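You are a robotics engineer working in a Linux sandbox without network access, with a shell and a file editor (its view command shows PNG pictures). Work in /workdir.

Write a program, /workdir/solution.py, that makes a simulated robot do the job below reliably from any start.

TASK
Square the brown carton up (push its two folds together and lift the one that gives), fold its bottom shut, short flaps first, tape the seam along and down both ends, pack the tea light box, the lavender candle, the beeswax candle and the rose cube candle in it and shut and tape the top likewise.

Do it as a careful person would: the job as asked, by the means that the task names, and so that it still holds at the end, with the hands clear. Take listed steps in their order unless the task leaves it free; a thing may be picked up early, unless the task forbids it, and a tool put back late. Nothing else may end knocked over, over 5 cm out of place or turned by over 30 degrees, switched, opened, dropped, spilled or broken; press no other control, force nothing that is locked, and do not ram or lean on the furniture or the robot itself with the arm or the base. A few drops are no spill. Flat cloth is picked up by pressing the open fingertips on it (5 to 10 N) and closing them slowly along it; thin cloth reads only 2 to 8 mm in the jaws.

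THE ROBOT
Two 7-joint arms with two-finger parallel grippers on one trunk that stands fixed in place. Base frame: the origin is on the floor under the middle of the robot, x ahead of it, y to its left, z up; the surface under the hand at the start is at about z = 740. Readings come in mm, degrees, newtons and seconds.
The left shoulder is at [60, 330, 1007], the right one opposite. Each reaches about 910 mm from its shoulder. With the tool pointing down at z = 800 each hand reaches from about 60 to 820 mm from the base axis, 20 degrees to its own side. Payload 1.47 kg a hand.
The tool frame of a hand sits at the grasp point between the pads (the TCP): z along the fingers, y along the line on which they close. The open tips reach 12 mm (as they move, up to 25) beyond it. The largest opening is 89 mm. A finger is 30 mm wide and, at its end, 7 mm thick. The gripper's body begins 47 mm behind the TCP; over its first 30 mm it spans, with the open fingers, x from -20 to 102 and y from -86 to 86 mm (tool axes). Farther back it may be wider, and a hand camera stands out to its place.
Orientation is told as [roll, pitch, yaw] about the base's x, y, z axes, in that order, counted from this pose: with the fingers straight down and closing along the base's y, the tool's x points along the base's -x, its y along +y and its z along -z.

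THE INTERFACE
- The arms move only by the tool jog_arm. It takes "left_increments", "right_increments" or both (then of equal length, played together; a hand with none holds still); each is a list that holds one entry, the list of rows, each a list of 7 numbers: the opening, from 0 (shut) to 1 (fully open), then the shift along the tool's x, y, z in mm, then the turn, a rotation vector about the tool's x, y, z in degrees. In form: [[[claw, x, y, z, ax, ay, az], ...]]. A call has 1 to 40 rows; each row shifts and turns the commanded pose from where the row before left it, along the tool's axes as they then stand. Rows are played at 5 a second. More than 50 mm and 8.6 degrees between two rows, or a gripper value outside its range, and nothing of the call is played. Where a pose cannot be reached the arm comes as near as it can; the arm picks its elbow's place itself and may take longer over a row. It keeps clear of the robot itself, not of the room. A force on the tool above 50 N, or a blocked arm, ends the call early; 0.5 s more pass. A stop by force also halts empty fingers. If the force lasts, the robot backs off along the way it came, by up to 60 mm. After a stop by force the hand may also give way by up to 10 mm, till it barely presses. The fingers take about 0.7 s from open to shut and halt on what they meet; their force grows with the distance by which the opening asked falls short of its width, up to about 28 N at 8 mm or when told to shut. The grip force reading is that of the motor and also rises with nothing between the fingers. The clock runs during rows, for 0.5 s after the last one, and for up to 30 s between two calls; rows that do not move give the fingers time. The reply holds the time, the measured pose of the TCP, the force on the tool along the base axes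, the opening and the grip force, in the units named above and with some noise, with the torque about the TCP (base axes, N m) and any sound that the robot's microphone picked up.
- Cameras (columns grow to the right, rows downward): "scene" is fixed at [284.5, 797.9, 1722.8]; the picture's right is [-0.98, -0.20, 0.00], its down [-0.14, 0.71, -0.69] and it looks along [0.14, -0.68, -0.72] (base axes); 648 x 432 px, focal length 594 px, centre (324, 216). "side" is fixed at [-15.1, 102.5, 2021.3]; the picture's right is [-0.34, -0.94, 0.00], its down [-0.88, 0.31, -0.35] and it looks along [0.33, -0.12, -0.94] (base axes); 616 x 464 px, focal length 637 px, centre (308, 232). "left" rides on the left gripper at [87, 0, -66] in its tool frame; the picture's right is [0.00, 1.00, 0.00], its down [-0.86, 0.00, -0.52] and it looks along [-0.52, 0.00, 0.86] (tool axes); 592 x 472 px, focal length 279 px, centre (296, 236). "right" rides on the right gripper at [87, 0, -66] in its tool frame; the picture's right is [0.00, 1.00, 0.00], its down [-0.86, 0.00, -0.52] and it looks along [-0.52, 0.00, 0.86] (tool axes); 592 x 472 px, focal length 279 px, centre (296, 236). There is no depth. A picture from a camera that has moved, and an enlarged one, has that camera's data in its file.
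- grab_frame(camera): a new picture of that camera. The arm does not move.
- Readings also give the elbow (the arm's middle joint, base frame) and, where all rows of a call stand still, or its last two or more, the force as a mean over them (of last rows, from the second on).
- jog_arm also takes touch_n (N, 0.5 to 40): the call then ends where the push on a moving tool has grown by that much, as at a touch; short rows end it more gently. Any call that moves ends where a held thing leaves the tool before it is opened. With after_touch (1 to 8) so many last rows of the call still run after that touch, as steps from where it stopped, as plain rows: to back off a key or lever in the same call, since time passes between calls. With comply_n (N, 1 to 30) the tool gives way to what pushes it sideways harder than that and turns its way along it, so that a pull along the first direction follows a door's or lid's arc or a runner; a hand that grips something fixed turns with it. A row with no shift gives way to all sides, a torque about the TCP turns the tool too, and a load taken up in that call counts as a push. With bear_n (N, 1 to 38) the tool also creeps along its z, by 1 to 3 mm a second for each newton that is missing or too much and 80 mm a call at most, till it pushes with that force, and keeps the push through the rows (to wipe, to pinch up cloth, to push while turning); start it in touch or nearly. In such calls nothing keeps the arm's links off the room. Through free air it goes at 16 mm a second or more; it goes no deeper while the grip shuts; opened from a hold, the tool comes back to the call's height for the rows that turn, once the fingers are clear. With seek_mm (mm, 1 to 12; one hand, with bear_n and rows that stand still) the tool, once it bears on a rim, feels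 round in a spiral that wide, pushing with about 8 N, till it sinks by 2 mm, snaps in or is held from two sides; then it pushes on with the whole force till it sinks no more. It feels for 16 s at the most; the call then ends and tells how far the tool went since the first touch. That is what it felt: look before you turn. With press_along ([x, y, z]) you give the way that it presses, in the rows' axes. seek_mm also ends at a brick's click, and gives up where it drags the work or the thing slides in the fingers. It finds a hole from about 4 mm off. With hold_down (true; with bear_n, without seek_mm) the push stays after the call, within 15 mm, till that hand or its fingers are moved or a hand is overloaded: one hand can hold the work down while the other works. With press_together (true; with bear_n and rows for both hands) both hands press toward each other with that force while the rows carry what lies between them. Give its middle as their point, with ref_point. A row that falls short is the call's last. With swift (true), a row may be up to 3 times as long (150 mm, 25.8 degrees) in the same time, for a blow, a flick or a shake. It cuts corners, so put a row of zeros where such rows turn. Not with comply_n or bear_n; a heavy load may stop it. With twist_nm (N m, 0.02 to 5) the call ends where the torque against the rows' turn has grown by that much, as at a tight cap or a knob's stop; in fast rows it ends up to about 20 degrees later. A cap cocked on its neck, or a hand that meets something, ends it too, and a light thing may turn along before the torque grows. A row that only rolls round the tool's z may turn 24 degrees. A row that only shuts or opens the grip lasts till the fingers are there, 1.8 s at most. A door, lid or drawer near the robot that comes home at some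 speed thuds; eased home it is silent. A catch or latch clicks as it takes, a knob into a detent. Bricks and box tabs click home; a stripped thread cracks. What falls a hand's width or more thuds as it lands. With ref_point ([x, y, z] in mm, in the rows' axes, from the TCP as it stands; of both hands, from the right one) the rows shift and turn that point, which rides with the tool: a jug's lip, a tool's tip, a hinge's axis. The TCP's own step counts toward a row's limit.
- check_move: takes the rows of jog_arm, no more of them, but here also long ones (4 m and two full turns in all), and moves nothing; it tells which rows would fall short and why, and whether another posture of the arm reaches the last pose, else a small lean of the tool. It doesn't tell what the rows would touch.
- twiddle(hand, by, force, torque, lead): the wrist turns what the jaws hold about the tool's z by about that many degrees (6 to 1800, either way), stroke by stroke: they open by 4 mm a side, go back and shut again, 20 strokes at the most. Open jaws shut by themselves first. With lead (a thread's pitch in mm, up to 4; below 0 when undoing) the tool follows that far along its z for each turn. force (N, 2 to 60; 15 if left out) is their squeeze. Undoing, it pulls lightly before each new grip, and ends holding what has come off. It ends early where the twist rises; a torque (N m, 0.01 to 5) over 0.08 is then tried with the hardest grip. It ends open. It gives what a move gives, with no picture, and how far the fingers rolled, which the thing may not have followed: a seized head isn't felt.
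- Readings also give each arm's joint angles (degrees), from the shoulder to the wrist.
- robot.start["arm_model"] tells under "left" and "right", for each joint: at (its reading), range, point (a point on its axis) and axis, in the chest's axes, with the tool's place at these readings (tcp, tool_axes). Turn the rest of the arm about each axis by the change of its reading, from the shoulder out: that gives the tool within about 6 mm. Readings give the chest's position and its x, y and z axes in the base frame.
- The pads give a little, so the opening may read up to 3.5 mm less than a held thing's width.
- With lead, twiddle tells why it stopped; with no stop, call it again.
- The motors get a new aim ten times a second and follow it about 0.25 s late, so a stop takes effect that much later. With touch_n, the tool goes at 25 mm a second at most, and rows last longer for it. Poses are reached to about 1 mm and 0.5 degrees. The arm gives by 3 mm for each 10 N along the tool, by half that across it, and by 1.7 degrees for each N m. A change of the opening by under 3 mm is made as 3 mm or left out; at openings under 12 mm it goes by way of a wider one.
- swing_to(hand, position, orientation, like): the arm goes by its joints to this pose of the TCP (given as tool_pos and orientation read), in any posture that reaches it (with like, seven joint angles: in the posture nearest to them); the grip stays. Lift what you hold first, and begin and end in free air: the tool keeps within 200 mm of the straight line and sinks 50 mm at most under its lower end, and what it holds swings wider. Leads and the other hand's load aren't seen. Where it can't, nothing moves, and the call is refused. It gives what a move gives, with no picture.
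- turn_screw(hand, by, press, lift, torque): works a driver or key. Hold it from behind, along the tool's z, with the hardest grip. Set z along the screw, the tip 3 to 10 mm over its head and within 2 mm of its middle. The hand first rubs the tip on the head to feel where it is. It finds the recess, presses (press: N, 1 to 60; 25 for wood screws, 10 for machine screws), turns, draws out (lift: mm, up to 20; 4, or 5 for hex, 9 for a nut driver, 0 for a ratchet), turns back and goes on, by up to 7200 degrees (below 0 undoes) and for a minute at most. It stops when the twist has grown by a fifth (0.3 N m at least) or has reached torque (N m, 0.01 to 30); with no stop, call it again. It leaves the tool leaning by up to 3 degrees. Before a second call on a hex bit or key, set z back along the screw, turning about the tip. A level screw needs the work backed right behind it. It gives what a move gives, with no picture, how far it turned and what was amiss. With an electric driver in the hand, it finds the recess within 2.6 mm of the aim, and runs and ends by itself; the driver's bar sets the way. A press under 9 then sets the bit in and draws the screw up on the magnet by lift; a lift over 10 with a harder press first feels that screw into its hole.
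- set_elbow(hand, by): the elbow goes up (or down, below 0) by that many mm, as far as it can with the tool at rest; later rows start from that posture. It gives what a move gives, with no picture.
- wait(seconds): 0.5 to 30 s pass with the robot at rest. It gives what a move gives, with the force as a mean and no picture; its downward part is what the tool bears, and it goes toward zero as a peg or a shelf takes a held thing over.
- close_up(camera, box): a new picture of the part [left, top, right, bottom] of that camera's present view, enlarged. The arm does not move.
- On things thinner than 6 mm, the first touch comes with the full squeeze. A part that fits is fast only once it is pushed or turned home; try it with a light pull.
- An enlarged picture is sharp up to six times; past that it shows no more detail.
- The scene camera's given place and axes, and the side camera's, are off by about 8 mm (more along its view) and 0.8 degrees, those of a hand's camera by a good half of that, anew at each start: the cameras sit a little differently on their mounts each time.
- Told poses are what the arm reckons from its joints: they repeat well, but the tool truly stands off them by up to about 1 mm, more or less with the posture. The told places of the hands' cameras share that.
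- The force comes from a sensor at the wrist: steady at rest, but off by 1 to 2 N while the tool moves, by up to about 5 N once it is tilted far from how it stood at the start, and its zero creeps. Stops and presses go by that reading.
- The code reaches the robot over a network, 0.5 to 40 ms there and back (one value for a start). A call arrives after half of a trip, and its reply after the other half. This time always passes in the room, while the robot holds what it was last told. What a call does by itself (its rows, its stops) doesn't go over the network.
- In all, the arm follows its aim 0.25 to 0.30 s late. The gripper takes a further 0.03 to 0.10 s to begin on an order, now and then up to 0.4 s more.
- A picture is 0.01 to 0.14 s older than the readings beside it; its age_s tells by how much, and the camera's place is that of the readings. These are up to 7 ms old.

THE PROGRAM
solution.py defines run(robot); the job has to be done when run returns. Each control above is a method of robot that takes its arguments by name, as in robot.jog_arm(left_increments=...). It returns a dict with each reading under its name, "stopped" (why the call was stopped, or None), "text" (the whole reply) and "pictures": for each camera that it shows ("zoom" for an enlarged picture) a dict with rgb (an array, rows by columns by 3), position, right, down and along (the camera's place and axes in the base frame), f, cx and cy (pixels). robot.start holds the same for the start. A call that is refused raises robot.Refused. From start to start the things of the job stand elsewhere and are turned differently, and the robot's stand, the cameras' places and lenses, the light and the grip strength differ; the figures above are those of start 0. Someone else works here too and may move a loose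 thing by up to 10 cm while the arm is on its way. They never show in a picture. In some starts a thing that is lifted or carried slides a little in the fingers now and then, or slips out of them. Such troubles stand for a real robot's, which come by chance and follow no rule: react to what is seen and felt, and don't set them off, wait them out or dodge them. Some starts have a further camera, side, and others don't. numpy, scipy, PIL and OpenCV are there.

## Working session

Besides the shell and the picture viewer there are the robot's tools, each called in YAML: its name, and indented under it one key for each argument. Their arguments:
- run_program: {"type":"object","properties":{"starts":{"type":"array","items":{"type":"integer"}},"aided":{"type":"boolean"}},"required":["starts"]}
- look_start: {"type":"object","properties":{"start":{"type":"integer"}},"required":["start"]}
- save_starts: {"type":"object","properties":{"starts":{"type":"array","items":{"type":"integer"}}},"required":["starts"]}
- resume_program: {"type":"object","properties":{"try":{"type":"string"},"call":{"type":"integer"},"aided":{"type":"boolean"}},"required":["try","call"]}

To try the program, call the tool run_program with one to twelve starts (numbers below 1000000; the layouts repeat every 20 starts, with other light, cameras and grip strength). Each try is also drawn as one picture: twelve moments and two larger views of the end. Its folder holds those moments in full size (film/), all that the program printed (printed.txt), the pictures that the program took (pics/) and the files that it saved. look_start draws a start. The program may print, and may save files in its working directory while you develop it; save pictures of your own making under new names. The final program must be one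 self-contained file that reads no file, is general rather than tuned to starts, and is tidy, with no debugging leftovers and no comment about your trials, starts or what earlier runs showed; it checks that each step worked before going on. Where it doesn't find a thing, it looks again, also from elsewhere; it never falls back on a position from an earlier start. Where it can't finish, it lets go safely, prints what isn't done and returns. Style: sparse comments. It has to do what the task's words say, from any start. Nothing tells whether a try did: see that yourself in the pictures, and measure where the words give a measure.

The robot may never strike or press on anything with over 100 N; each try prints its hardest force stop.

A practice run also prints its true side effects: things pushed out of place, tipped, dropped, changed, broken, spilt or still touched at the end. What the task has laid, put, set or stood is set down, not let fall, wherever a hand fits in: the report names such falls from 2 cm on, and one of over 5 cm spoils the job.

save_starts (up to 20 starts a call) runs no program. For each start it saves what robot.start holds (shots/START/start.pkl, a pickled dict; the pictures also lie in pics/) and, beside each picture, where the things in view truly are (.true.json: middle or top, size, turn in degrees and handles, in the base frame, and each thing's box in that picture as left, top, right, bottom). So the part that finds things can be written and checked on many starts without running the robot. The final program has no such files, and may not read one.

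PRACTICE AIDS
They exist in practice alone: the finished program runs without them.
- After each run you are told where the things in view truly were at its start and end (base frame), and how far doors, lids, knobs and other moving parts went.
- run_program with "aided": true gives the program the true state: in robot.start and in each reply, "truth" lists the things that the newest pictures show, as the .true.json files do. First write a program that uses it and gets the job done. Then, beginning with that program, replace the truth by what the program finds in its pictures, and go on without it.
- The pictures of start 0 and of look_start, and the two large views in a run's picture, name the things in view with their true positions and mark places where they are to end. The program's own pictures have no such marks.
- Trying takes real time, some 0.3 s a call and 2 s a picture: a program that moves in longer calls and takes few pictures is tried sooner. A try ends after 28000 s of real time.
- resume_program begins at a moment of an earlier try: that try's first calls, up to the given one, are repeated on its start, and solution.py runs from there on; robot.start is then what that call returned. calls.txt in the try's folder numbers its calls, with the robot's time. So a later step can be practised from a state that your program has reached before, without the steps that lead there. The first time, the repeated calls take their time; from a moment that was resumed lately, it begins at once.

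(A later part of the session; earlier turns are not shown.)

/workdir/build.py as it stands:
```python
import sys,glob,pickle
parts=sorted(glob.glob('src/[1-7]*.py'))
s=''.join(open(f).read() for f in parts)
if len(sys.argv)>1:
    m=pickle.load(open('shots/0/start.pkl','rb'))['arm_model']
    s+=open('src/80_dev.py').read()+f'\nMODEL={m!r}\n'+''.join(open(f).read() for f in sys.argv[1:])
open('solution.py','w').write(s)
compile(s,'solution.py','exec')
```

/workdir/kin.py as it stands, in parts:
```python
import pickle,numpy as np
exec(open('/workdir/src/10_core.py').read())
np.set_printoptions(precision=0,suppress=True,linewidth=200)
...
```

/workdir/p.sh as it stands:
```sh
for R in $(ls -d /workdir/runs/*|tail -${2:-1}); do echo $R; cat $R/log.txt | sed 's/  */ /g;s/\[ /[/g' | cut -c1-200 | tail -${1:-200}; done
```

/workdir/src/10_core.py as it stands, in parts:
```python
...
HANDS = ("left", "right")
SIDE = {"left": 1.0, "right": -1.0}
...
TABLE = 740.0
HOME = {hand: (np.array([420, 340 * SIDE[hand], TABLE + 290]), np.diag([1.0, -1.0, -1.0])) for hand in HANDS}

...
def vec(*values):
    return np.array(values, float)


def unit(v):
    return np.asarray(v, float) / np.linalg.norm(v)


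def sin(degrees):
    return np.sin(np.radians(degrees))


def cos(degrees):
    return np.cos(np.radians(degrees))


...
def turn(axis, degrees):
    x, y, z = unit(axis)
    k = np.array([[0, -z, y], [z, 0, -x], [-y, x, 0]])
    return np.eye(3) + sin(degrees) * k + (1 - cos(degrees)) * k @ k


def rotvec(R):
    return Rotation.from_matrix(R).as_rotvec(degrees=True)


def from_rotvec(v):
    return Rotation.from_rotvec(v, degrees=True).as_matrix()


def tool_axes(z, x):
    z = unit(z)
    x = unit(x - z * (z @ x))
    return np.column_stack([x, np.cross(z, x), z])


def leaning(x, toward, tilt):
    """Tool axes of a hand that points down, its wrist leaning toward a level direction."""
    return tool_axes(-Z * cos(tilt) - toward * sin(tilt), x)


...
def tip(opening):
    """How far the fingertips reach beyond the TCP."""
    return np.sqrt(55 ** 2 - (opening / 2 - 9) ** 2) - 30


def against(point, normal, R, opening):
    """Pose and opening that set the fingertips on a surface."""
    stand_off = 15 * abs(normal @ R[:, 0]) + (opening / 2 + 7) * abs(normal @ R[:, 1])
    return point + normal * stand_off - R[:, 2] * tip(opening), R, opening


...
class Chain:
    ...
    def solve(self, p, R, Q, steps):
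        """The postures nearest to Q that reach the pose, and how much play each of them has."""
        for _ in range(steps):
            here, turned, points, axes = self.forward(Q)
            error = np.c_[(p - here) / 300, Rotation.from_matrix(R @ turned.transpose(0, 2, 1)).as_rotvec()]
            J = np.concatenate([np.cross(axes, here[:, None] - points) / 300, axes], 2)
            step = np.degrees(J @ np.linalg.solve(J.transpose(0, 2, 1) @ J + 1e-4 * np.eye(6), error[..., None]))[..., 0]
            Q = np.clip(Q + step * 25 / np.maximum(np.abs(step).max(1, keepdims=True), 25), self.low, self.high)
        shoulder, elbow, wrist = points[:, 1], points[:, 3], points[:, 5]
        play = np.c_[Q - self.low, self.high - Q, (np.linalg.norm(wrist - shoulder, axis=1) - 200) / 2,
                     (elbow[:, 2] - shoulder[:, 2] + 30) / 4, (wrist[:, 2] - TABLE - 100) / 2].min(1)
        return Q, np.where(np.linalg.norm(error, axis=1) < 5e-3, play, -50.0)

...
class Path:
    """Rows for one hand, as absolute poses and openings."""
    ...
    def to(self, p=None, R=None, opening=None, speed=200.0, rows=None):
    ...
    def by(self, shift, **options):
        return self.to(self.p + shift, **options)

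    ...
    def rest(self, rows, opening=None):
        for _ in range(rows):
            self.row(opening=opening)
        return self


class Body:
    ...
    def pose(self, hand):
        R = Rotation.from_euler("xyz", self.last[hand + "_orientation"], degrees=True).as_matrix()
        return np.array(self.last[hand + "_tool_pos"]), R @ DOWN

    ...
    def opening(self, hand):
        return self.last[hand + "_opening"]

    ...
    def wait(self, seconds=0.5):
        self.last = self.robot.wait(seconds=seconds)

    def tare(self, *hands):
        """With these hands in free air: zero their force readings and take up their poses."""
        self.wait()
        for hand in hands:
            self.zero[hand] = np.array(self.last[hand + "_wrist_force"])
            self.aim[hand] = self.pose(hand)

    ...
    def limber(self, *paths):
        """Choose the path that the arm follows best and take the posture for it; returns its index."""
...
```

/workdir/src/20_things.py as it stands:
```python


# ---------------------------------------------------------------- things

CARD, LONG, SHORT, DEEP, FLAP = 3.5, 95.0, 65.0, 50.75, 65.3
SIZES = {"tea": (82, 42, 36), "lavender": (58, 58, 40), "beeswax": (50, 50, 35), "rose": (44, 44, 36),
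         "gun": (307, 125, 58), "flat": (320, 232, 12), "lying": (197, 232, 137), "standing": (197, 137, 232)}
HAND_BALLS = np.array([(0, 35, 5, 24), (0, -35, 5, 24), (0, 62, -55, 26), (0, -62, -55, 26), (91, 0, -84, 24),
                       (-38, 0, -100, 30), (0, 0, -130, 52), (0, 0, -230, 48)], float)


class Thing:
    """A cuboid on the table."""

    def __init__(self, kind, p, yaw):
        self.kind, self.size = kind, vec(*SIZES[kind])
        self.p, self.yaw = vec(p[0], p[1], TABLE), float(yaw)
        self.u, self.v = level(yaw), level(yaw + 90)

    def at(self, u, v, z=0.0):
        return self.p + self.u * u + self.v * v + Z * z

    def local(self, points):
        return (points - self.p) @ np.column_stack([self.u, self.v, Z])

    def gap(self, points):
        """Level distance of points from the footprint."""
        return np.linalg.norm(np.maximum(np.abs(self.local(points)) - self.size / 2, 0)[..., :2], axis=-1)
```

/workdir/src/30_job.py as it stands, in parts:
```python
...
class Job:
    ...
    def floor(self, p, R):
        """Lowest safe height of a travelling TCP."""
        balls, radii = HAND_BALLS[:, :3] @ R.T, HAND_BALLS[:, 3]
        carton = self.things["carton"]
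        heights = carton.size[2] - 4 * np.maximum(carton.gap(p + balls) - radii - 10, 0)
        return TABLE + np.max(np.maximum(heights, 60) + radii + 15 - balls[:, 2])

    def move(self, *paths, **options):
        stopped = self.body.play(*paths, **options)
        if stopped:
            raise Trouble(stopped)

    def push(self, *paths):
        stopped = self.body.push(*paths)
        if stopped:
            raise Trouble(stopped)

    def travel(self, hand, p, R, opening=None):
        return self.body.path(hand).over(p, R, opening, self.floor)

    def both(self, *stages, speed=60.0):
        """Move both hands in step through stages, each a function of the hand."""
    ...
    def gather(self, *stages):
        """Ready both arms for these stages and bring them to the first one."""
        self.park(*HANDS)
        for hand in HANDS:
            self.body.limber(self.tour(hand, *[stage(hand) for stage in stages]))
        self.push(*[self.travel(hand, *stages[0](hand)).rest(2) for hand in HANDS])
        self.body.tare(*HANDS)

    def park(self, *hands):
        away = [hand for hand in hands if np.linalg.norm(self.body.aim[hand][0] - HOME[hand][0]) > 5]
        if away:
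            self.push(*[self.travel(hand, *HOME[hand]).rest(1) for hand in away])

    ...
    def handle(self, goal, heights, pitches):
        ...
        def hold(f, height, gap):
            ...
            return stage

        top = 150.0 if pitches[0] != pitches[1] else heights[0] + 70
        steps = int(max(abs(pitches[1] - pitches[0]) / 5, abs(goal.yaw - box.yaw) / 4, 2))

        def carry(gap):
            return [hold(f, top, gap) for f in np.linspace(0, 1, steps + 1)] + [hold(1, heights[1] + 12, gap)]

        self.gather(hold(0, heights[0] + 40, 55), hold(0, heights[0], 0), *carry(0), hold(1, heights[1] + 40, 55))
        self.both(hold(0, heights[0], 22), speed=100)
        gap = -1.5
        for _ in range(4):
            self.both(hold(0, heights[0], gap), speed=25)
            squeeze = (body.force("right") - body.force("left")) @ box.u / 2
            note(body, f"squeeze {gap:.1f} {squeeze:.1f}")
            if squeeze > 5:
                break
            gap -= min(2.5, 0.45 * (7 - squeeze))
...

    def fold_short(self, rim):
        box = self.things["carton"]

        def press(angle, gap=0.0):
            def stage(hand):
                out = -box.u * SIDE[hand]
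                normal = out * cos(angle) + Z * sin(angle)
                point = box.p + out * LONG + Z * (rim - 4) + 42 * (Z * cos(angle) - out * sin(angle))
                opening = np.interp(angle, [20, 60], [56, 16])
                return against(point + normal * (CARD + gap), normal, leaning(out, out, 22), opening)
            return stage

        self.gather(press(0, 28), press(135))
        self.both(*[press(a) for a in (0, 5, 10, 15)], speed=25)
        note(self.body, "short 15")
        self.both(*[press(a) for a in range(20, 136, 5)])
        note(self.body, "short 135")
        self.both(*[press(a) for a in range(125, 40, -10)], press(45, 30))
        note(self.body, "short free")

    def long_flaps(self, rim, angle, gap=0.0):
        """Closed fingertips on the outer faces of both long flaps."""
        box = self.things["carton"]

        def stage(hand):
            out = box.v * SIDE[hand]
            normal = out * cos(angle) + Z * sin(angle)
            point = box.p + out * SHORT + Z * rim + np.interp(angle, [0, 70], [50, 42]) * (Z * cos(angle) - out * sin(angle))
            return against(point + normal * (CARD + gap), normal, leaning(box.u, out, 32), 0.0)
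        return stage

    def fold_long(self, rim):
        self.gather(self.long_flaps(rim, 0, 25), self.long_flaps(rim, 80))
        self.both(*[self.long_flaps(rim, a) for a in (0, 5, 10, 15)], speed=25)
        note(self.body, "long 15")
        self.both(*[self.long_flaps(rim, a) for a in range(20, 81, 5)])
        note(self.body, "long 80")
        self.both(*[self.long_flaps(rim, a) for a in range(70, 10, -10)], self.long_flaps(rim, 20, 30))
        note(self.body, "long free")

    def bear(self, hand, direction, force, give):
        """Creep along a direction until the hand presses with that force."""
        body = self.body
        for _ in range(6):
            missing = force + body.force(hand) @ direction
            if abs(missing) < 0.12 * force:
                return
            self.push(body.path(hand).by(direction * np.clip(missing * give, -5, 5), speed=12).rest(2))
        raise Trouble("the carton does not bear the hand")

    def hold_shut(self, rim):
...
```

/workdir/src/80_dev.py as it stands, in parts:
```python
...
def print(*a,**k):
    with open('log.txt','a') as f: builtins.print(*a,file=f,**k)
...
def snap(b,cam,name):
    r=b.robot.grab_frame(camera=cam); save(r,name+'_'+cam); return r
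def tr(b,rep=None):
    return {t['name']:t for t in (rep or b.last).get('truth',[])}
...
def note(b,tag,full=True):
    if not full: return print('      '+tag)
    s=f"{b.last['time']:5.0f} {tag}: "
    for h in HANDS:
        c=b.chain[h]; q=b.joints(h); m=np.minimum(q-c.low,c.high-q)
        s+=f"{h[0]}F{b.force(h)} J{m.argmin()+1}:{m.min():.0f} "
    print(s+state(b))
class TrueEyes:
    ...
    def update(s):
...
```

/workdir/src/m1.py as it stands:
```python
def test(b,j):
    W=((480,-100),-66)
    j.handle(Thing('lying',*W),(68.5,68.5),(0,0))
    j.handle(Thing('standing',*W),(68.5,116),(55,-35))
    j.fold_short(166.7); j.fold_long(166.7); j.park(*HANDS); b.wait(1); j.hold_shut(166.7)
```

View /workdir/v/m.png

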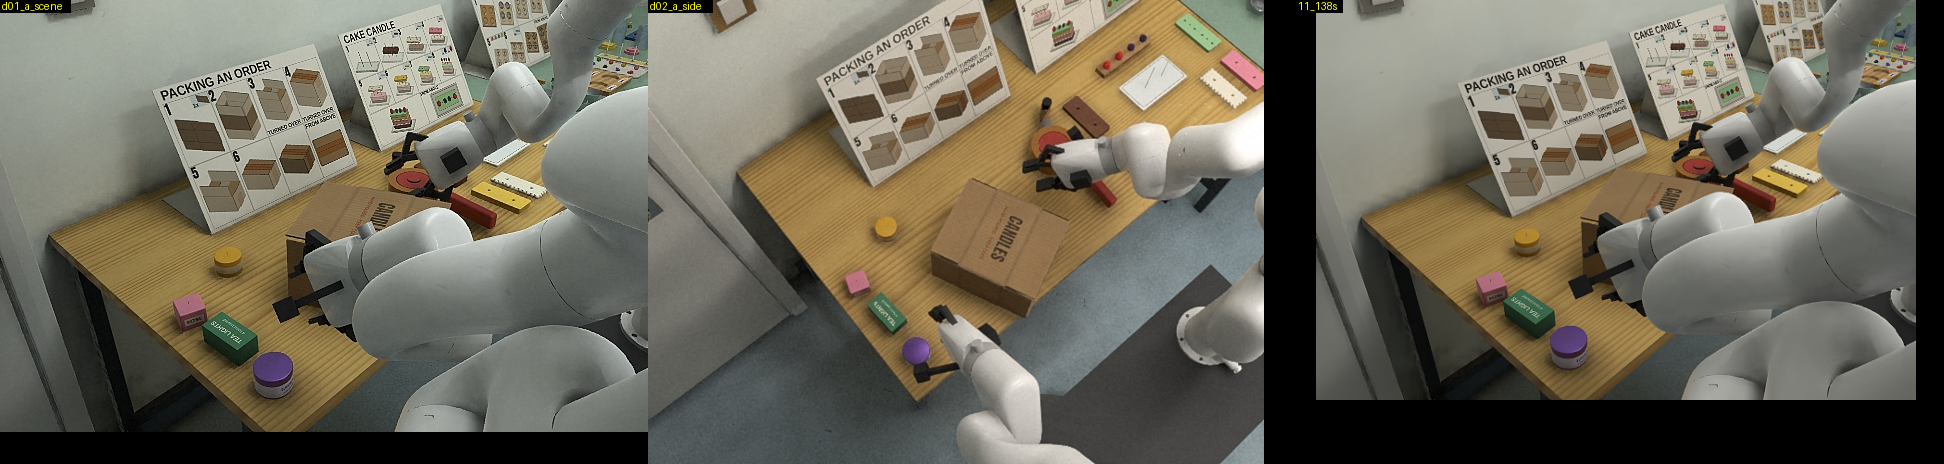

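```bash
cd /workdir
python3 - <<'E'
s=open('src/10_core.py').read()
s=s.replace("axis=1) - 200) / 2","axis=1) - 222) / 2").replace("[420, 340 * SIDE","[470, 330 * SIDE")
open('src/10_core.py','w').write(s)
s=open('src/20_things.py').read()
s=s.replace("(0, 35, 5, 24), (0, -35, 5, 24)","(0, 35, 8, 18), (0, -35, 8, 18)")
open('src/20_things.py','w').write(s)
s=open('src/30_job.py').read()
s=s.replace("- 4 * np.maximum(carton.gap","- 8 * np.maximum(carton.gap").replace("+ 40, 55)","+ 20, 30)").replace("hold(0, heights[0], 22)","hold(0, heights[0], 18)")
open('src/30_job.py','w').write(s)
E
sed -i 's/(55,-35)/(50,-40)/' src/m1.py; python3 build.py src/m1.py
```

```text
(no output)
```

resume_program:
  try: "024_start4"
  call: 48
  aided: true

```text
start 4: the program ran to its end; ended at 188 s after 36 calls; force stops 0; side effects: none; picture: runs/029_start4/film.png
truly, at the start (base frame, mm): brown carton middle [482.0, -59.0, 742.0], turned -95.0 degrees; tea light box middle [532.0, 170.0, 758.0], turned 4.0 degrees; brown carton inside top [437.0, -55.0, 808.0], turned -95.0 degrees; lavender candle middle [429.0, 107.0, 760.0], turned -58.0 degrees; beeswax candle middle [690.0, 51.0, 757.0], turned 45.0 degrees; rose cube candle middle [627.0, 178.0, 758.0], turned -107.0 degrees; brown carton back wall middle [471.0, -188.0, 750.0], turned to 178.0 degrees (shut 90.0, open 0.0); brown carton back bottom flap middle [387.0, -181.0, 750.0], turned to 0.0 degrees (shut 90.0, open 0.0); brown carton front bottom flap middle [398.0, -52.0, 742.0], turned to 0.0 degrees (shut 90.0, open 0.0); brown carton left wall middle [484.0, -29.0, 748.0], turned to 2.0 degrees (shut 90.0, open 0.0); brown carton left bottom flap middle [404.0, -22.0,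 748.0], turned to 0.0 degrees (shut 90.0, open 0.0); brown carton back top flap middle [555.0, -195.0, 750.0], turned to 0.0 degrees (shut 90.0, open 0.0); brown carton front top flap middle [565.0, -66.0, 742.0], turned to 0.0 degrees (shut 90.0, open 0.0); brown carton left top flap middle [564.0, -35.0, 748.0], turned to 0.0 degrees (shut 90.0, open 0.0); red tape gun middle [557.0, -381.0, 769.0], turned -5.0 degrees
truly, at the end (base frame, mm): brown carton middle [405.0, -130.0, 856.0], turned -66.0 degrees; tea light box middle [532.0, 170.0, 758.0], turned 4.0 degrees; brown carton inside top [466.0, -103.0, 901.0], turned -66.0 degrees; lavender candle middle [426.0, 173.0, 760.0], turned -63.0 degrees; beeswax candle middle [690.0, 51.0, 757.0], turned 45.0 degrees; rose cube candle middle [627.0, 178.0, 758.0], turned -107.0 degrees; brown carton right bottom flap middle [492.0, -162.0, 912.0], turned to 75.1 degrees (shut 90.0, open 0.0); brown carton right wall middle [505.0, -191.0, 856.0], turned to 89.9 degrees (shut 90.0, open 0.0); brown carton front bottom flap middle [411.0, -127.0, 939.0], turned to 12.3 degrees (shut 90.0, open 0.0); brown carton back bottom flap middle [531.0, -74.0, 940.0], turned to -7.6 degrees (shut 90.0, open 0.0); red tape gun middle [557.0, -381.0, 769.0], turned -5.0 degrees; brown carton right top flap middle [505.0, -191.0, 776.0], turned to -0.2 degrees (shut 90.0, open 0.0); brown carton left bottom flap middle [439.0, -44.0, 912.0], turned to 75.0 degrees (shut 90.0, open 0.0); brown carton back wall middle [527.0, -76.0, 856.0], turned to 90.1 degrees (shut 90.0, open 0.0); brown carton front top flap middle [409.0, -128.0, 773.0], turned to 7.9 degrees (shut 90.0, open 0.0); yellow wax sponge middle [460.0, -511.0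, 747.0], turned 0.0 degrees
truly, parts that move: brown carton back wall turns from 90 (shut) to 0 (open) degrees: 178 at the start, 89.8 to 178 on the way, 90.1 at the end; brown carton back bottom flap turns from 90 (shut) to 0 (open) degrees: 0 at the start, -22.1 to 0 on the way, -7.6 at the end; brown carton front bottom flap turns from 90 (shut) to 0 (open) degrees: 0 at the start, 0 to 35.7 on the way, 12.3 at the end; brown carton left wall turns from 90 (shut) to 0 (open) degrees: 2 at the start, 2 to 90.2 on the way, 89.9 at the end; brown carton left bottom flap turns from 90 (shut) to 0 (open) degrees: 0 at the start, 0 to 104.7 on the way, 75 at the end; brown carton back top flap turns from 90 (shut) to 0 (open) degrees: 0 at the start, -0.5 to 3.2 on the way, -0.5 at the end; brown carton front top flap turns from 90 (shut) to 0 (open) degrees: 0 at the start, 0 to 7.9 on the way, 7.9 at the end; brown carton left top flap turns from 90 (shut) to 0 (open) degrees: 0 at the start, -0.2 to 0.2 on the way, 0.2 at the end
```

```bash
cd /workdir && sh p.sh
```

```text
/workdir/runs/029_start4
 limber left [30] [-3. -13. 3. 120. 1. 73. -1.]
 limber right [30] [0. -13. -0. 120. 0. 73. -0.]
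 112 squeeze -1.5 3.1: lF[-0.1 2.9 0.7] J4:59 rF[-0.2 -3.4 -0.5] J4:40 C[481, -103, 742] y-95 t0 Bw=91 Lw=89 Rw=89 
 113 squeeze -3.2 6.2: lF[0.3 5.8 1.2] J4:59 rF[-0.3 -6.5 -0.3] J4:40 C[481, -103, 742] y-95 t0 Bw=91 Lw=89 Rw=89 
 117 turned: lF[-1.6 5.5 0.3] J4:42 rF[1.8 -5.8 -0.3] J4:63 C[480, -100, 754] y-66 t1 Bw=91 Lw=89 Rw=89 
 119 down: lF[-1.5 5.8 2.4] J4:42 rF[2.6 -6.4 -0.3] J4:63 C[481, -100, 742] y-66 t0 Bw=91 Lw=89 Rw=89 
 122 free: lF[0.4 -0.2 0.5] J4:37 rF[0.2 -0.3 -0.4] J4:66 C[480, -99, 742] y-66 t0 Bw=91 Lw=89 Rw=89 
 limber left [25] [-56. -21. 48. 120. 16. 75. -14.]
 limber right [30] [-3. -14. 3. 121. 1. 73. -1.]
 140 squeeze -1.5 3.2: lF[-1.6 2.9 -0.6] J4:37 rF[1.5 -2.8 0. ] J4:38 C[481, -100, 742] y-66 t0 Bw=90 Lw=90 Rw=90 
 141 squeeze -3.2 5.3: lF[-2.6 4.4 0.4] J4:37 rF[2.6 -4.9 0.1] J4:38 C[481, -100, 742] y-66 t0 Bw=90 Lw=90 Rw=90 
 148 turned: lF[-4.4 4.5 -5.9] J3:54 rF[2.3 -6.4 -0.7] J4:39 C[420, -127, 869] y-66 t91 Bw=90 Lb=1 Lw=90 Rw=90 
 149 down: lF[-4.3 4.6 -4.5] J3:52 rF[2. -7.1 1.2] J4:40 C[420, -127, 857] y-66 t90 Bt=2 Bw=90 Lb=1 Lw=90 Rw=90 
 153 free: lF[-1.6 -1.5 -5.8] J3:57 rF[-0.3 -0.4 -0.7] J4:32 C[419, -127, 856] y-66 t90 Bw=90 Lb=1 Lw=90 Rw=90 
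 limber left [30] [-36. -16. 32. 120. 9. 73. -7.]
 limber right [30] [2. -13. -1. 120. -1. 73. 0.]
 170 short 15: lF[-1.9 4. -0.3] J4:54 rF[2.3 -4.2 -0.5] J4:71 C[420, -127, 859] y-66 t90 Bw=90 Lb=13 Lw=90 Rb=13 Rw=90 
 179 short 135: lF[1.8 3. 28.1] J7:59 rF[7.6 1. 27.6] J4:67 C[404, -132, 852] y-66 t87 Bb=-22 Bw=90 Fb=36 Lb=105 Lw=90 Rb=109 Rw=90 
 182 short free: lF[0. 0. -0.1] J4:55 rF[0.3 0.1 -0.2] J4:72 C[405, -130, 856] y-66 t90 Bb=-8 Bw=90 Fb=12 Lb=75 Lw=90 Rb=75 Rw=90 
 limber left [-50] [-3. -13. 3. 120. 1. 73. -1.]
TROUBLE Trouble("out of the left arm's reach") [('run', 697), ('test', 707), ('fold_long', 583), ('gather', 404), ('limber', 319)]
 188.3 END: l [466.4 331.4 1031.7] F[1.3 -1. 0.8] o30.4 | r [467.5 -331.4 1027.1] F[0.5 -0.1 -0.3] o30.8 | C[405, -130, 856] y-66 t90 Bb=-8 Bw=90 Fb=12 Ft=8 Lb=75 Rb=75 Rw=90 
```

```bash
cd /workdir && python3 - <<'E'
s=open('src/30_job.py').read()
a=s.index("    def fold_short"); b=s.index("    def bear(")
s=s[:a]+'''    def fold_short(self, rim):
        box = self.things["carton"]

        def press(angle, gap=0.0):
            def stage(hand):
                out = -box.u * SIDE[hand]
                normal = out * cos(angle) + Z * sin(angle)
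                lever = np.interp(angle, [0, 30, 68, 100], [50, 42, 38, 44])
                point = box.p + out * LONG + Z * (rim - 4) + lever * (Z * cos(angle) - out * sin(angle))
                return against(point + normal * (CARD + gap), normal, leaning(out, out, 22), 0.0)
            return stage

        self.gather(press(0, 28), press(135))
        self.both(*[press(a) for a in (0, 5, 10, 15)], speed=25)
        note(self.body, "short 15")
        self.both(*[press(a) for a in range(20, 91, 5)])
        note(self.body, "short 90")
        self.both(*[press(a) for a in range(95, 136, 5)])
        note(self.body, "short 135")
        self.body.wait(4)
        self.both(*[press(a) for a in range(125, 40, -10)], press(45, 30))
        note(self.body, "short free")

    def fold_long(self, rim):
        box = self.things["carton"]

        def press(angle, gap=0.0):
            def stage(hand):
                out, aside = box.v * SIDE[hand], -box.u * SIDE[hand]
                normal = out * cos(angle) + Z * sin(angle)
                lever = np.interp(angle, [0, 70], [50, 42])
                point = box.p + out * SHORT + aside * 12 + Z * rim + lever * (Z * cos(angle) - out * sin(angle))
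                return against(point + normal * (CARD + gap), normal, leaning(aside, unit(2 * aside + out), 33), 0.0)
            return stage

        self.gather(press(0, 25), press(75))
        self.both(*[press(a) for a in (0, 5, 10, 15)], speed=25)
        note(self.body, "long 15")
        self.both(*[press(a) for a in range(20, 51, 5)])
        note(self.body, "long 50")
        self.both(*[press(a) for a in range(55, 76, 5)])
        note(self.body, "long 75")
        self.body.wait(4)
        self.both(*[press(a) for a in range(70, 10, -10)], press(20, 30))
        note(self.body, "long free")

'''+s[b:]
open('src/30_job.py','w').write(s)
E
cat > src/m1.py <<'E'
def test(b,j):
    j.fold_short(166.7); j.fold_long(166.7); j.park(*HANDS); b.wait(1); j.hold_shut(166.7)
E
python3 build.py src/m1.py; grep -n " 15[0-9]\." runs/029_start4/calls.txt
```

```text
71:71 151.0 s jog_arm
72:72 152.8 s jog_arm
73:73 158.1 s jog_arm
```

resume_program:
  try: "029_start4"
  call: 73
  aided: true

```text
start 4: the program ran to its end; ended at 205 s after 18 calls; force stops 1, the hardest at 51 N; side effects: order carton back bottom is still touched; order carton front bottom is still touched; picture: runs/030_start4/film.png
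truly, at the start (base frame, mm): brown carton middle [482.0, -59.0, 742.0], turned -95.0 degrees; tea light box middle [532.0, 170.0, 758.0], turned 4.0 degrees; brown carton inside top [437.0, -55.0, 808.0], turned -95.0 degrees; lavender candle middle [429.0, 107.0, 760.0], turned -58.0 degrees; beeswax candle middle [690.0, 51.0, 757.0], turned 45.0 degrees; rose cube candle middle [627.0, 178.0, 758.0], turned -107.0 degrees; brown carton back wall middle [471.0, -188.0, 750.0], turned to 178.0 degrees (shut 90.0, open 0.0); brown carton back bottom flap middle [387.0, -181.0, 750.0], turned to 0.0 degrees (shut 90.0, open 0.0); brown carton front bottom flap middle [398.0, -52.0, 742.0], turned to 0.0 degrees (shut 90.0, open 0.0); brown carton left wall middle [484.0, -29.0, 748.0], turned to 2.0 degrees (shut 90.0, open 0.0); brown carton left bottom flap middle [404.0, -22.0, 748.0], turned to 0.0 degrees (shut 90.0, open 0.0); brown carton back top flap middle [555.0, -195.0, 750.0], turned to 0.0 degrees (shut 90.0, open 0.0); brown carton front top flap middle [565.0, -66.0, 742.0], turned to 0.0 degrees (shut 90.0, open 0.0); brown carton left top flap middle [564.0, -35.0, 748.0], turned to 0.0 degrees (shut 90.0, open 0.0); red tape gun middle [557.0, -381.0, 769.0], turned -5.0 degrees
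truly, at the end (base frame, mm): brown carton middle [437.0, -126.0, 856.0], turned -57.0 degrees; tea light box middle [532.0, 170.0, 758.0], turned 4.0 degrees; brown carton inside top [493.0, -90.0, 901.0], turned -57.0 degrees; lavender candle middle [426.0, 173.0, 760.0], turned -63.0 degrees; beeswax candle middle [690.0, 51.0, 757.0], turned 45.0 degrees; rose cube candle middle [627.0, 178.0, 758.0], turned -107.0 degrees; brown carton front bottom flap middle [442.0, -123.0, 940.0], turned to 10.7 degrees (shut 90.0, open 0.0); brown carton back bottom flap middle [544.0, -57.0, 940.0], turned to 10.5 degrees (shut 90.0, open 0.0); brown carton right bottom flap middle [529.0, -144.0, 912.0], turned to 74.4 degrees (shut 90.0, open 0.0); brown carton left bottom flap middle [458.0, -36.0, 912.0], turned to 74.7 degrees (shut 90.0, open 0.0); brown carton back wall middle [550.0, -54.0, 856.0], turned to 90.4 degrees (shut 90.0, open 0.0); brown carton right wall middle [546.0, -171.0, 856.0], turned to 89.6 degrees (shut 90.0, open 0.0); brown carton left wall middle [441.0, -9.0, 856.0], turned to 89.6 degrees (shut 90.0, open 0.0); brown carton front top flap middle [436.0, -126.0, 773.0], turned to -0.9 degrees (shut 90.0, open 0.0); brown carton back top flap middle [549.0, -55.0, 773.0], turned to 1.4 degrees (shut 90.0, open 0.0); brown carton right top flap middle [546.0, -171.0, 777.0], turned to -0.0 degrees (shut 90.0, open 0.0)
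truly, parts that move: brown carton back wall turns from 90 (shut) to 0 (open) degrees: 178 at the start, 89.8 to 178 on the way, 90.4 at the end; brown carton back bottom flap turns from 90 (shut) to 0 (open) degrees: 0 at the start, 0 to 11 on the way, 10.5 at the end; brown carton front bottom flap turns from 90 (shut) to 0 (open) degrees: 0 at the start, 0 to 11.3 on the way, 10.7 at the end; brown carton left wall turns from 90 (shut) to 0 (open) degrees: 2 at the start, 2 to 90.2 on the way, 89.6 at the end; brown carton left bottom flap turns from 90 (shut) to 0 (open) degrees: 0 at the start, 0 to 127.1 on the way, 74.7 at the end; brown carton back top flap turns from 90 (shut) to 0 (open) degrees: 0 at the start, 0 to 1.8 on the way, 1.4 at the end; brown carton front top flap turns from 90 (shut) to 0 (open) degrees: 0 at the start, -1 to 1.3 on the way, -0.9 at the end; brown carton left top flap turns from 90 (shut) to 0 (open) degrees: 0 at the start, 0 to 0 on the way, 0 at the end
```

```bash
cd /workdir && sh p.sh
```

```text
/workdir/runs/030_start4
 limber left [30] [-36. -16. 32. 120. 9. 73. -8.]
 limber right [30] [2. -13. -1. 120. -1. 73. 0.]
 170 short 15: lF[-1.4 3.1 0.7] J4:55 rF[1.2 -3.3 1. ] J4:72 C[418, -126, 856] y-66 t90 Bt=1 Bw=91 Lb=14 Lw=89 Rb=13 Rw=89 
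 174 short 90: lF[-1.1 2. 4.2] J7:56 rF[1.5 -3.3 4.7] J4:66 C[419, -126, 856] y-66 t90 Bw=91 Lb=82 Lw=89 Rb=80 Rw=89 
 177 short 135: lF[0.9 -0.6 3.3] J4:59 rF[-0.1 0.7 3.6] J4:63 C[419, -126, 856] y-66 t90 Bt=2 Bw=91 Lb=127 Lw=89 Rb=126 Rw=89 
 185 short free: lF[0.1 -0.4 0. ] J7:56 rF[0.1 0.2 -0.4] J4:73 C[418, -126, 856] y-66 t90 Bt=1 Bw=91 Lb=74 Lw=89 Rb=74 Rw=89 
 limber left [30] [-3. -13. 3. 120. 1. 73. -1.]
 limber right [30] [2. -13. -2. 120. -0. 73. 1.]
 201 long 15: lF[4.3 4.3 -0.3] J7:45 rF[-3.8 -4. -0.8] J4:41 C[420, -125, 857] y-66 t90 Bb=11 Bt=1 Bw=90 Fb=11 Ft=1 Lb=74 Lw=90 Rb=74 Rw=90 
 STOP stopped in row 9 (right hand): the force on the tool passed its limit at 51 N (the readings are from after the
TROUBLE Trouble('stopped in row 9 (right hand): the force on the tool passed its limit at 51 N (the readings are from after the stop); the commanded pose is now the measured one') [('run', 703), ('tes
 205.2 END: l [544.1 -30.3 976.6] F[2. 4.2 1. ] o0.0 | r [441.9 -148.8 975.2] F[-2.5 -3.6 0.3] o0.0 | C[437, -126, 856] y-57 t90 Bb=10 Bt=1 Bw=90 Fb=11 Ft=-1 Lb=75 Lw=90 Rb=74 Rw=90 
```

```bash
cd /workdir
python3 - <<'E'
s=open('src/30_job.py').read()
a=s.index("        self.both(*[press(a) for a in range(95, 136, 5)])"); b=s.index("    def fold_long")
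s=s[:a]+'''        for top, wait in ((150, 0.5), (150, 10), (150, 30), (158, 0.5), (158, 20)):
            self.both(*[press(a) for a in np.linspace(95, top, 12)])
            note(self.body, f"short {top}")
            self.body.wait(wait)
            note(self.body, f"short {wait}")
            self.both(*[press(a) for a in range(top - 5, 70, -5)])
            note(self.body, "short free")
        self.both(press(65, 30))
        self.body.wait(20)
        note(self.body, "short free")

'''+s[b:]
open('src/30_job.py','w').write(s)
E
python3 build.py src/m1.py
```

```text
(no output)
```

resume_program:
  try: "029_start4"
  call: 73
  aided: true

```text
start 4: the program ran to its end; ended at 349 s after 43 calls; force stops 0; side effects: order carton back bottom is still touched; order carton front bottom is still touched; picture: runs/031_start4/film.png
truly, at the start (base frame, mm): brown carton middle [482.0, -59.0, 742.0], turned -95.0 degrees; tea light box middle [532.0, 170.0, 758.0], turned 4.0 degrees; brown carton inside top [437.0, -55.0, 808.0], turned -95.0 degrees; lavender candle middle [429.0, 107.0, 760.0], turned -58.0 degrees; beeswax candle middle [690.0, 51.0, 757.0], turned 45.0 degrees; rose cube candle middle [627.0, 178.0, 758.0], turned -107.0 degrees; brown carton back wall middle [471.0, -188.0, 750.0], turned to 178.0 degrees (shut 90.0, open 0.0); brown carton back bottom flap middle [387.0, -181.0, 750.0], turned to 0.0 degrees (shut 90.0, open 0.0); brown carton front bottom flap middle [398.0, -52.0, 742.0], turned to 0.0 degrees (shut 90.0, open 0.0); brown carton left wall middle [484.0, -29.0, 748.0], turned to 2.0 degrees (shut 90.0, open 0.0); brown carton left bottom flap middle [404.0, -22.0, 748.0], turned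 to 0.0 degrees (shut 90.0, open 0.0); brown carton back top flap middle [555.0, -195.0, 750.0], turned to 0.0 degrees (shut 90.0, open 0.0); brown carton front top flap middle [565.0, -66.0, 742.0], turned to 0.0 degrees (shut 90.0, open 0.0); brown carton left top flap middle [564.0, -35.0, 748.0], turned to 0.0 degrees (shut 90.0, open 0.0); red tape gun middle [557.0, -381.0, 769.0], turned -5.0 degrees
truly, at the end (base frame, mm): brown carton middle [426.0, -132.0, 856.0], turned -59.0 degrees; tea light box middle [532.0, 170.0, 758.0], turned 4.0 degrees; brown carton inside top [483.0, -98.0, 901.0], turned -59.0 degrees; lavender candle middle [426.0, 173.0, 760.0], turned -63.0 degrees; beeswax candle middle [690.0, 51.0, 757.0], turned 45.0 degrees; rose cube candle middle [627.0, 178.0, 758.0], turned -107.0 degrees; brown carton left bottom flap middle [451.0, -46.0, 902.0], turned to 92.0 degrees (shut 90.0, open 0.0); brown carton back bottom flap middle [514.0, -85.0, 907.0], turned to 90.4 degrees (shut 90.0, open 0.0); brown carton front bottom flap middle [454.0, -116.0, 907.0], turned to 90.5 degrees (shut 90.0, open 0.0); brown carton left wall middle [435.0, -17.0, 856.0], turned to 88.0 degrees (shut 90.0, open 0.0); brown carton back wall middle [543.0, -68.0, 856.0], turned to 92.0 degrees (shut 90.0, open 0.0); brown carton right bottom flap middle [518.0, -155.0, 902.0], turned to 92.1 degrees (shut 90.0, open 0.0); brown carton left top flap middle [435.0, -17.0, 777.0], turned to -0.0 degrees (shut 90.0, open 0.0); brown carton right wall middle [534.0, -184.0, 856.0], turned to 88.0 degrees (shut 90.0, open 0.0); brown carton back top flap middle [542.0, -68.0, 773.0], turned to 1.2 degrees (shut 90.0, open 0.0); brown carton front top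 flap middle [426.0, -132.0, 773.0], turned to 0.5 degrees (shut 90.0, open 0.0)
truly, parts that move: brown carton back wall turns from 90 (shut) to 0 (open) degrees: 178 at the start, 90.2 to 178 on the way, 92 at the end; brown carton back bottom flap turns from 90 (shut) to 0 (open) degrees: 0 at the start, 0 to 90.4 on the way, 90.4 at the end; brown carton front bottom flap turns from 90 (shut) to 0 (open) degrees: 0 at the start, 0 to 90.5 on the way, 90.5 at the end; brown carton left wall turns from 90 (shut) to 0 (open) degrees: 2 at the start, 2 to 89.8 on the way, 88 at the end; brown carton left bottom flap turns from 90 (shut) to 0 (open) degrees: 0 at the start, 0 to 152.2 on the way, 92 at the end; brown carton back top flap turns from 90 (shut) to 0 (open) degrees: 0 at the start, 0 to 1.3 on the way, 1.2 at the end; brown carton front top flap turns from 90 (shut) to 0 (open) degrees: 0 at the start, 0 to 1.6 on the way, 0.5 at the end; brown carton left top flap turns from 90 (shut) to 0 (open) degrees: 0 at the start, 0 to 0 on the way, -0 at the end
```

```bash
cd /workdir && sh p.sh
```

```text
/workdir/runs/031_start4
 limber left [30] [-36. -16. 32. 120. 9. 73. -8.]
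 limber right [30] [2. -13. -1. 120. -1. 73. 0.]
 171 short 15: lF[-1.8 3.4 0.4] J4:54 rF[1.8 -3.6 -0.2] J4:73 C[420, -126, 856] y-66 t90 Bw=90 Lb=15 Lw=90 Rb=14 Rw=90 
 175 short 90: lF[-0.5 2.8 4.8] J7:56 rF[1.5 -3.8 4.8] J4:66 C[420, -126, 856] y-66 t90 Bw=90 Lb=83 Lw=90 Rb=80 Rw=90 
 178 short 150: lF[0.7 -1.2 3. ] J4:57 rF[-0.3 1.1 2.9] J4:63 C[419, -126, 856] y-66 t90 Bt=1 Bw=90 Lb=141 Lw=90 Rb=141 Rw=90 
 179 short 0.5: lF[0.9 -1.3 2.9] J4:57 rF[-0.3 1. 2.9] J4:63 C[419, -126, 856] y-66 t90 Bt=1 Bw=90 Lb=141 Lw=90 Rb=141 Rw=90 
 183 short free: lF[0. 0. -0.1] J7:56 rF[0.2 -0.3 -0.3] J4:66 C[419, -127, 856] y-66 t90 Bt=1 Bw=90 Lb=77 Lw=90 Rb=77 Rw=90 
 186 short 150: lF[0.3 -1.5 2.9] J4:57 rF[-0.3 1.4 2.5] J4:63 C[419, -126, 856] y-66 t90 Bt=1 Bw=91 Lb=143 Lw=89 Rb=143 Rw=89 
 197 short 10: lF[0.2 -1.8 2.1] J4:57 rF[-0.6 2.4 0.9] J4:63 C[419, -126, 856] y-66 t90 Bt=1 Bw=91 Lb=144 Lw=89 Rb=143 Rw=89 
 201 short free: lF[0. 0.1 0. ] J7:56 rF[0.4 0.1 -0.1] J4:66 C[418, -127, 856] y-66 t90 Bt=1 Bw=91 Lb=87 Lw=89 Rb=86 Rw=89 
 204 short 150: lF[0.4 -1.1 1.8] J4:57 rF[-1. 1.1 1.9] J4:63 C[418, -126, 856] y-66 t90 Bt=1 Bw=91 Lb=143 Lw=89 Rb=145 Rw=89 
 235 short 30: lF[0.3 -1.4 1.8] J4:57 rF[-1. 1.5 1.4] J4:63 C[418, -126, 856] y-66 t90 Bt=1 Bw=91 Lb=143 Lw=89 Rb=145 Rw=89 
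 238 short free: lF[-0.1 -0.2 0.1] J7:56 rF[0.4 0.1 0. ] J4:66 C[418, -126, 856] y-66 t90 Bt=1 Bw=91 Lb=87 Lw=89 Rb=88 Rw=89 
 242 short 158: lF[1.2 -1.9 2.7] J4:56 rF[-0.6 1.1 1.1] J4:63 C[418, -126, 856] y-66 t90 Bt=1 Bw=91 Lb=152 Lw=89 Rb=152 Rw=89 
 243 short 0.5: lF[0.9 -1.8 2.4] J4:56 rF[-1. 1.2 0.7] J4:63 C[418, -126, 856] y-66 t90 Bt=1 Bw=91 Lb=152 Lw=89 Rb=152 Rw=89 
 247 short free: lF[-0.1 -0.3 0.1] J7:56 rF[0.1 0. -0.2] J4:66 C[418, -127, 856] y-65 t90 Bt=1 Bw=91 Lb=90 Lw=89 Rb=90 Rw=89 
 251 short 158: lF[1.6 -1.6 2.2] J4:56 rF[0. 0.9 1.7] J4:63 C[418, -127, 856] y-65 t90 Bt=1 Bw=91 Lb=152 Lw=89 Rb=153 Rw=89 
 271 short 20: lF[1.1 -1.6 2. ] J4:56 rF[-0.4 0.9 1.5] J4:63 C[418, -127, 856] y-65 t90 Bt=1 Bw=91 Lb=152 Lw=89 Rb=152 Rw=89 
 276 short free: lF[0.3 -0.4 0.4] J7:56 rF[0.3 0. -0.1] J4:66 C[418, -127, 856] y-65 t90 Bt=1 Bw=91 Lb=92 Lw=89 Rb=92 Rw=89 
 298 short free: lF[0. -0.6 0.2] J7:54 rF[0.4 -0.2 -0.2] J4:70 C[418, -127, 856] y-65 t90 Bt=1 Bw=91 Lb=92 Lw=89 Rb=92 Rw=89 
 limber left [30] [-3. -13. 3. 120. 1. 73. -1.]
 limber right [30] [2. -13. -2. 120. -0. 73. 1.]
 314 long 15: lF[3.6 3.3 -0.9] J7:45 rF[-3.5 -2.8 0.3] J4:41 C[421, -128, 857] y-62 t90 Bb=11 Bt=1 Bw=93 Fb=11 Ft=1 Lb=92 Lw=87 Rb=92 Rw=87 
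 316 long 50: lF[5.4 4.9 2.4] J7:45 rF[-5.2 -4.7 2.9] J4:45 C[423, -133, 856] y-58 t90 Bb=37 Bt=1 Bw=93 Fb=41 Ft=1 Lb=92 Lw=87 Rb=92 Rw=87 
 318 long 75: lF[4.9 2.8 4.5] J7:46 rF[-4. -1.9 3.9] J4:46 C[423, -133, 856] y-58 t90 Bb=64 Bt=1 Bw=93 Fb=69 Ft=1 Lb=92 Lw=87 Rb=92 Rw=87 
 326 long free: lF[0. 0.2 -0.1] J7:45 rF[-0.2 0. -0.2] J4:38 C[422, -133, 856] y-58 t90 Bb=36 Bw=93 Fb=38 Ft=2 Lb=92 Lw=87 Rb=92 Rw=87 
 limber left [30] [-1. -13. 1. 120. 0. 73. -0.]
 348 held: lF[-1.9 1. 15.2] J4:51 rF[0.1 0.4 -0.1] J4:60 C[426, -132, 856] y-59 t90 Bb=90 Bt=1 Bw=92 Fb=90 Lb=92 Lw=88 Rb=92 Rw=88 
 348.5 END: l [457. -43.2 936.7] F[-2. 1. 15.1] o31.6 | r [469.9 -330.1 1029.8] F[0.1 0.3 0. ] o0.0 | C[426, -132, 856] y-59 t90 Bb=90 Bt=1 Bw=92 Fb=90 Lb=92 Lw=88 Rb=92 Rw=88 
```

```bash
cd /workdir
python3 - <<'E'
s=open('src/30_job.py').read()
a=s.index("        self.both(*[press(a) for a in range(20, 91, 5)])"); b=s.index("    def fold_long")
s=s[:a]+'''        self.both(*[press(a) for a in range(20, 156, 5)])
        note(self.body, "short 155")
        self.body.wait(12)
        self.both(*[press(a) for a in range(150, 60, -6)], press(60, 30))
        note(self.body, "short free")

'''+s[b:]
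a=s.index("                lever = np.interp(angle, [0, 70], [50, 42])"); b=s.index("    def bear(")
s=s[:a]+'''                lever = np.interp(angle, [0, 70], [47, 43])
                point = box.p + out * SHORT + Z * rim + lever * (Z * cos(angle) - out * sin(angle))
                R = leaning(aside, unit(2.5 * aside + out), 43)
                corner = vec(15, -7 * np.sign(out @ R[:, 1]), tip(0))
                return point + normal * (CARD + gap) - R @ corner, R, 0.0
            return stage

        self.gather(press(0, 25), press(85))
        self.both(*[press(a) for a in (0, 5, 10, 15)], speed=25)
        note(self.body, "long 15")
        self.both(*[press(a) for a in range(20, 51, 5)])
        note(self.body, "long 50")
        self.both(*[press(a) for a in range(55, 86, 5)])
        note(self.body, "long 85")
        self.body.wait(8)
        self.both(*[press(a) for a in range(80, 10, -10)], press(20, 30))
        note(self.body, "long free")

'''+s[b:]
s+='''
    # ------------------------------------------------------------ taping

    def gun_pose(self, top, along, rise, lean):
        """Pose of the right hand that puts the roller at a place on the seam's plane."""
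        box = self.things["carton"]
        nose = box.u * sin(lean) - Z * cos(lean)
        axes = np.column_stack([nose, np.cross(-box.v, nose), -box.v])
        at, R = self.gun_grip
        return box.at(-along, 0, top + rise) + axes @ (at - ROLLER), axes @ R, 0.0

    def fetch_gun(self, top):
        """Take the gun up and turn it nose down; returns the way that it came."""
        body, gun = self.body, self.things["gun"]
        axes = turn(Z, gun.yaw)
        self.gun_grip = GUN_GRIP
        p, R = gun.p + axes @ (GUN_GRIP[0] + GUN_ORIGIN), axes @ GUN_GRIP[1]
        aloft = vec(np.clip(p[0], 500, 640), p[1], TABLE + 230)
        end, upright, _ = self.gun_pose(top, -190, 190 - top, -20)

        def way(sense):
            spin = rotvec(upright @ R.T)
            if np.sign(spin[2]) != sense:
                spin *= 1 - 360 / np.linalg.norm(spin)
            path = Path("right", p, R, 0.0).by(Z * 20, speed=25).by(Z * 70, speed=80).to(aloft, speed=120)
            for f in np.linspace(0, 1, 36)[1:]:
                path.to(aloft + f * (end - aloft), from_rotvec(f * spin) @ R)
            return path

        def rehearsal(sense):
            path = self.travel("right", p + Z * 80, R).to(p)
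            for row in way(sense).rows:
                path.to(*row[:2])
            for mark in ((-110, -55, -20), (-110, 12, -10), (-35, 12, 0), (-35, 12, 55), (110, 12, 55), (110, -55, 55), (160, -55, 35)):
                path.to(*self.gun_pose(top, *mark))
            return path

        self.park("right")
        sense = (1, -1)[body.limber(rehearsal(1), rehearsal(-1))]
        self.push(self.travel("right", p + Z * 80, R, 50).to(p, speed=60).rest(2))
        body.tare("right")
        self.move(body.path("right").rest(5, 0))
        note(body, f"gripped {body.opening('right')}")
        self.move(way(sense).rest(2))
        note(body, f"upright {body.opening('right')}")
        body.tare("right")
        return [(p, R, 0.0)] + way(sense).rows
'''
open('src/30_job.py','w').write(s)
s=open('src/20_things.py').read()
s=s.replace("HAND_BALLS =","""GUN_ORIGIN, ROLLER = vec(-93.3, -16.8, 29), vec(235, -30, 0)
GUN_GRIP = vec(48, 0, 0), tool_axes(vec(sin(30), 0, -cos(30)), X)
HAND_BALLS =""")
open('src/20_things.py','w').write(s)
s=open('src/80_dev.py').read()
s+='''def gun_true(b):
    g=tr(b).get('red tape gun')
    if not g: return 'unseen'
    p,R=b.pose('right'); G=R@GUN_GRIP[1].T
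    return f"{G.T@(vec(*g['centre'])-p)+GUN_GRIP[0]} {[G.T@(vec(*h)-p)+GUN_GRIP[0] for h in g.get('handles',[])]}"
'''
open('src/80_dev.py','w').write(s)
E
cat > src/m1.py <<'E'
def test(b,j):
    j.fold_short(166.7); j.fold_long(166.7); j.park(*HANDS); b.wait(1); j.eyes.update()
    j.fetch_gun(170.2); print(gun_true(b)); snap(b,'right','gun'); snap(b,'left','gun'); j.hold_shut(166.7)
E
python3 build.py src/m1.py
```

```text
(no output)
```

resume_program:
  try: "029_start4"
  call: 73
  aided: true

```text
start 4: the program ran to its end; ended at 274 s after 38 calls; force stops 0; side effects: order carton back bottom is still touched; order carton front bottom is still touched; oc gun is still touched; picture: runs/032_start4/film.png
truly, at the start (base frame, mm): brown carton middle [482.0, -59.0, 742.0], turned -95.0 degrees; tea light box middle [532.0, 170.0, 758.0], turned 4.0 degrees; brown carton inside top [437.0, -55.0, 808.0], turned -95.0 degrees; lavender candle middle [429.0, 107.0, 760.0], turned -58.0 degrees; beeswax candle middle [690.0, 51.0, 757.0], turned 45.0 degrees; rose cube candle middle [627.0, 178.0, 758.0], turned -107.0 degrees; brown carton back wall middle [471.0, -188.0, 750.0], turned to 178.0 degrees (shut 90.0, open 0.0); brown carton back bottom flap middle [387.0, -181.0, 750.0], turned to 0.0 degrees (shut 90.0, open 0.0); brown carton front bottom flap middle [398.0, -52.0, 742.0], turned to 0.0 degrees (shut 90.0, open 0.0); brown carton left wall middle [484.0, -29.0, 748.0], turned to 2.0 degrees (shut 90.0, open 0.0); brown carton left bottom flap middle [404.0, -22.0, 748.0], turned to 0.0 degrees (shut 90.0, open 0.0); brown carton back top flap middle [555.0, -195.0, 750.0], turned to 0.0 degrees (shut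 90.0, open 0.0); brown carton front top flap middle [565.0, -66.0, 742.0], turned to 0.0 degrees (shut 90.0, open 0.0); brown carton left top flap middle [564.0, -35.0, 748.0], turned to 0.0 degrees (shut 90.0, open 0.0); red tape gun middle [557.0, -381.0, 769.0], turned -5.0 degrees
truly, at the end (base frame, mm): brown carton middle [419.0, -126.0, 856.0], turned -66.0 degrees; tea light box middle [532.0, 170.0, 758.0], turned 4.0 degrees; brown carton inside top [480.0, -98.0, 901.0], turned -66.0 degrees; lavender candle middle [426.0, 173.0, 760.0], turned -63.0 degrees; beeswax candle middle [690.0, 51.0, 757.0], turned 45.0 degrees; rose cube candle middle [627.0, 178.0, 758.0], turned -107.0 degrees; brown carton left bottom flap middle [454.0, -42.0, 903.0], turned to 90.0 degrees (shut 90.0, open 0.0); red tape gun middle [597.0, -355.0, 1044.0], turned 102.0 degrees; brown carton front bottom flap middle [449.0, -112.0, 907.0], turned to 90.4 degrees (shut 90.0, open 0.0); brown carton back bottom flap middle [511.0, -87.0, 907.0], turned to 90.4 degrees (shut 90.0, open 0.0); brown carton left wall middle [441.0, -11.0, 856.0], turned to 88.9 degrees (shut 90.0, open 0.0); brown carton back wall middle [542.0, -73.0, 856.0], turned to 91.1 degrees (shut 90.0, open 0.0); brown carton right bottom flap middle [507.0, -157.0, 903.0], turned to 90.3 degrees (shut 90.0, open 0.0); brown carton left top flap middle [441.0, -11.0, 777.0], turned to 0.0 degrees (shut 90.0, open 0.0); brown carton right wall middle [520.0, -188.0, 856.0], turned to 88.9 degrees (shut 90.0, open 0.0); brown carton back top flap middle [541.0, -73.0, 773.0], turned to 0.9 degrees (shut 90.0, open 0.0)
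truly, parts that move: brown carton back wall turns from 90 (shut) to 0 (open) degrees: 178 at the start, 90.2 to 178 on the way, 91.1 at the end; brown carton back bottom flap turns from 90 (shut) to 0 (open) degrees: 0 at the start, 0 to 90.4 on the way, 90.4 at the end; brown carton front bottom flap turns from 90 (shut) to 0 (open) degrees: 0 at the start, 0 to 90.4 on the way, 90.4 at the end; brown carton left wall turns from 90 (shut) to 0 (open) degrees: 2 at the start, 2 to 89.8 on the way, 88.9 at the end; brown carton left bottom flap turns from 90 (shut) to 0 (open) degrees: 0 at the start, 0 to 148 on the way, 90 at the end; brown carton back top flap turns from 90 (shut) to 0 (open) degrees: 0 at the start, -0.1 to 1.4 on the way, 0.9 at the end; brown carton front top flap turns from 90 (shut) to 0 (open) degrees: 0 at the start, 0 to 1.6 on the way, 1 at the end; brown carton left top flap turns from 90 (shut) to 0 (open) degrees: 0 at the start, 0 to 0 on the way, 0 at the end
```

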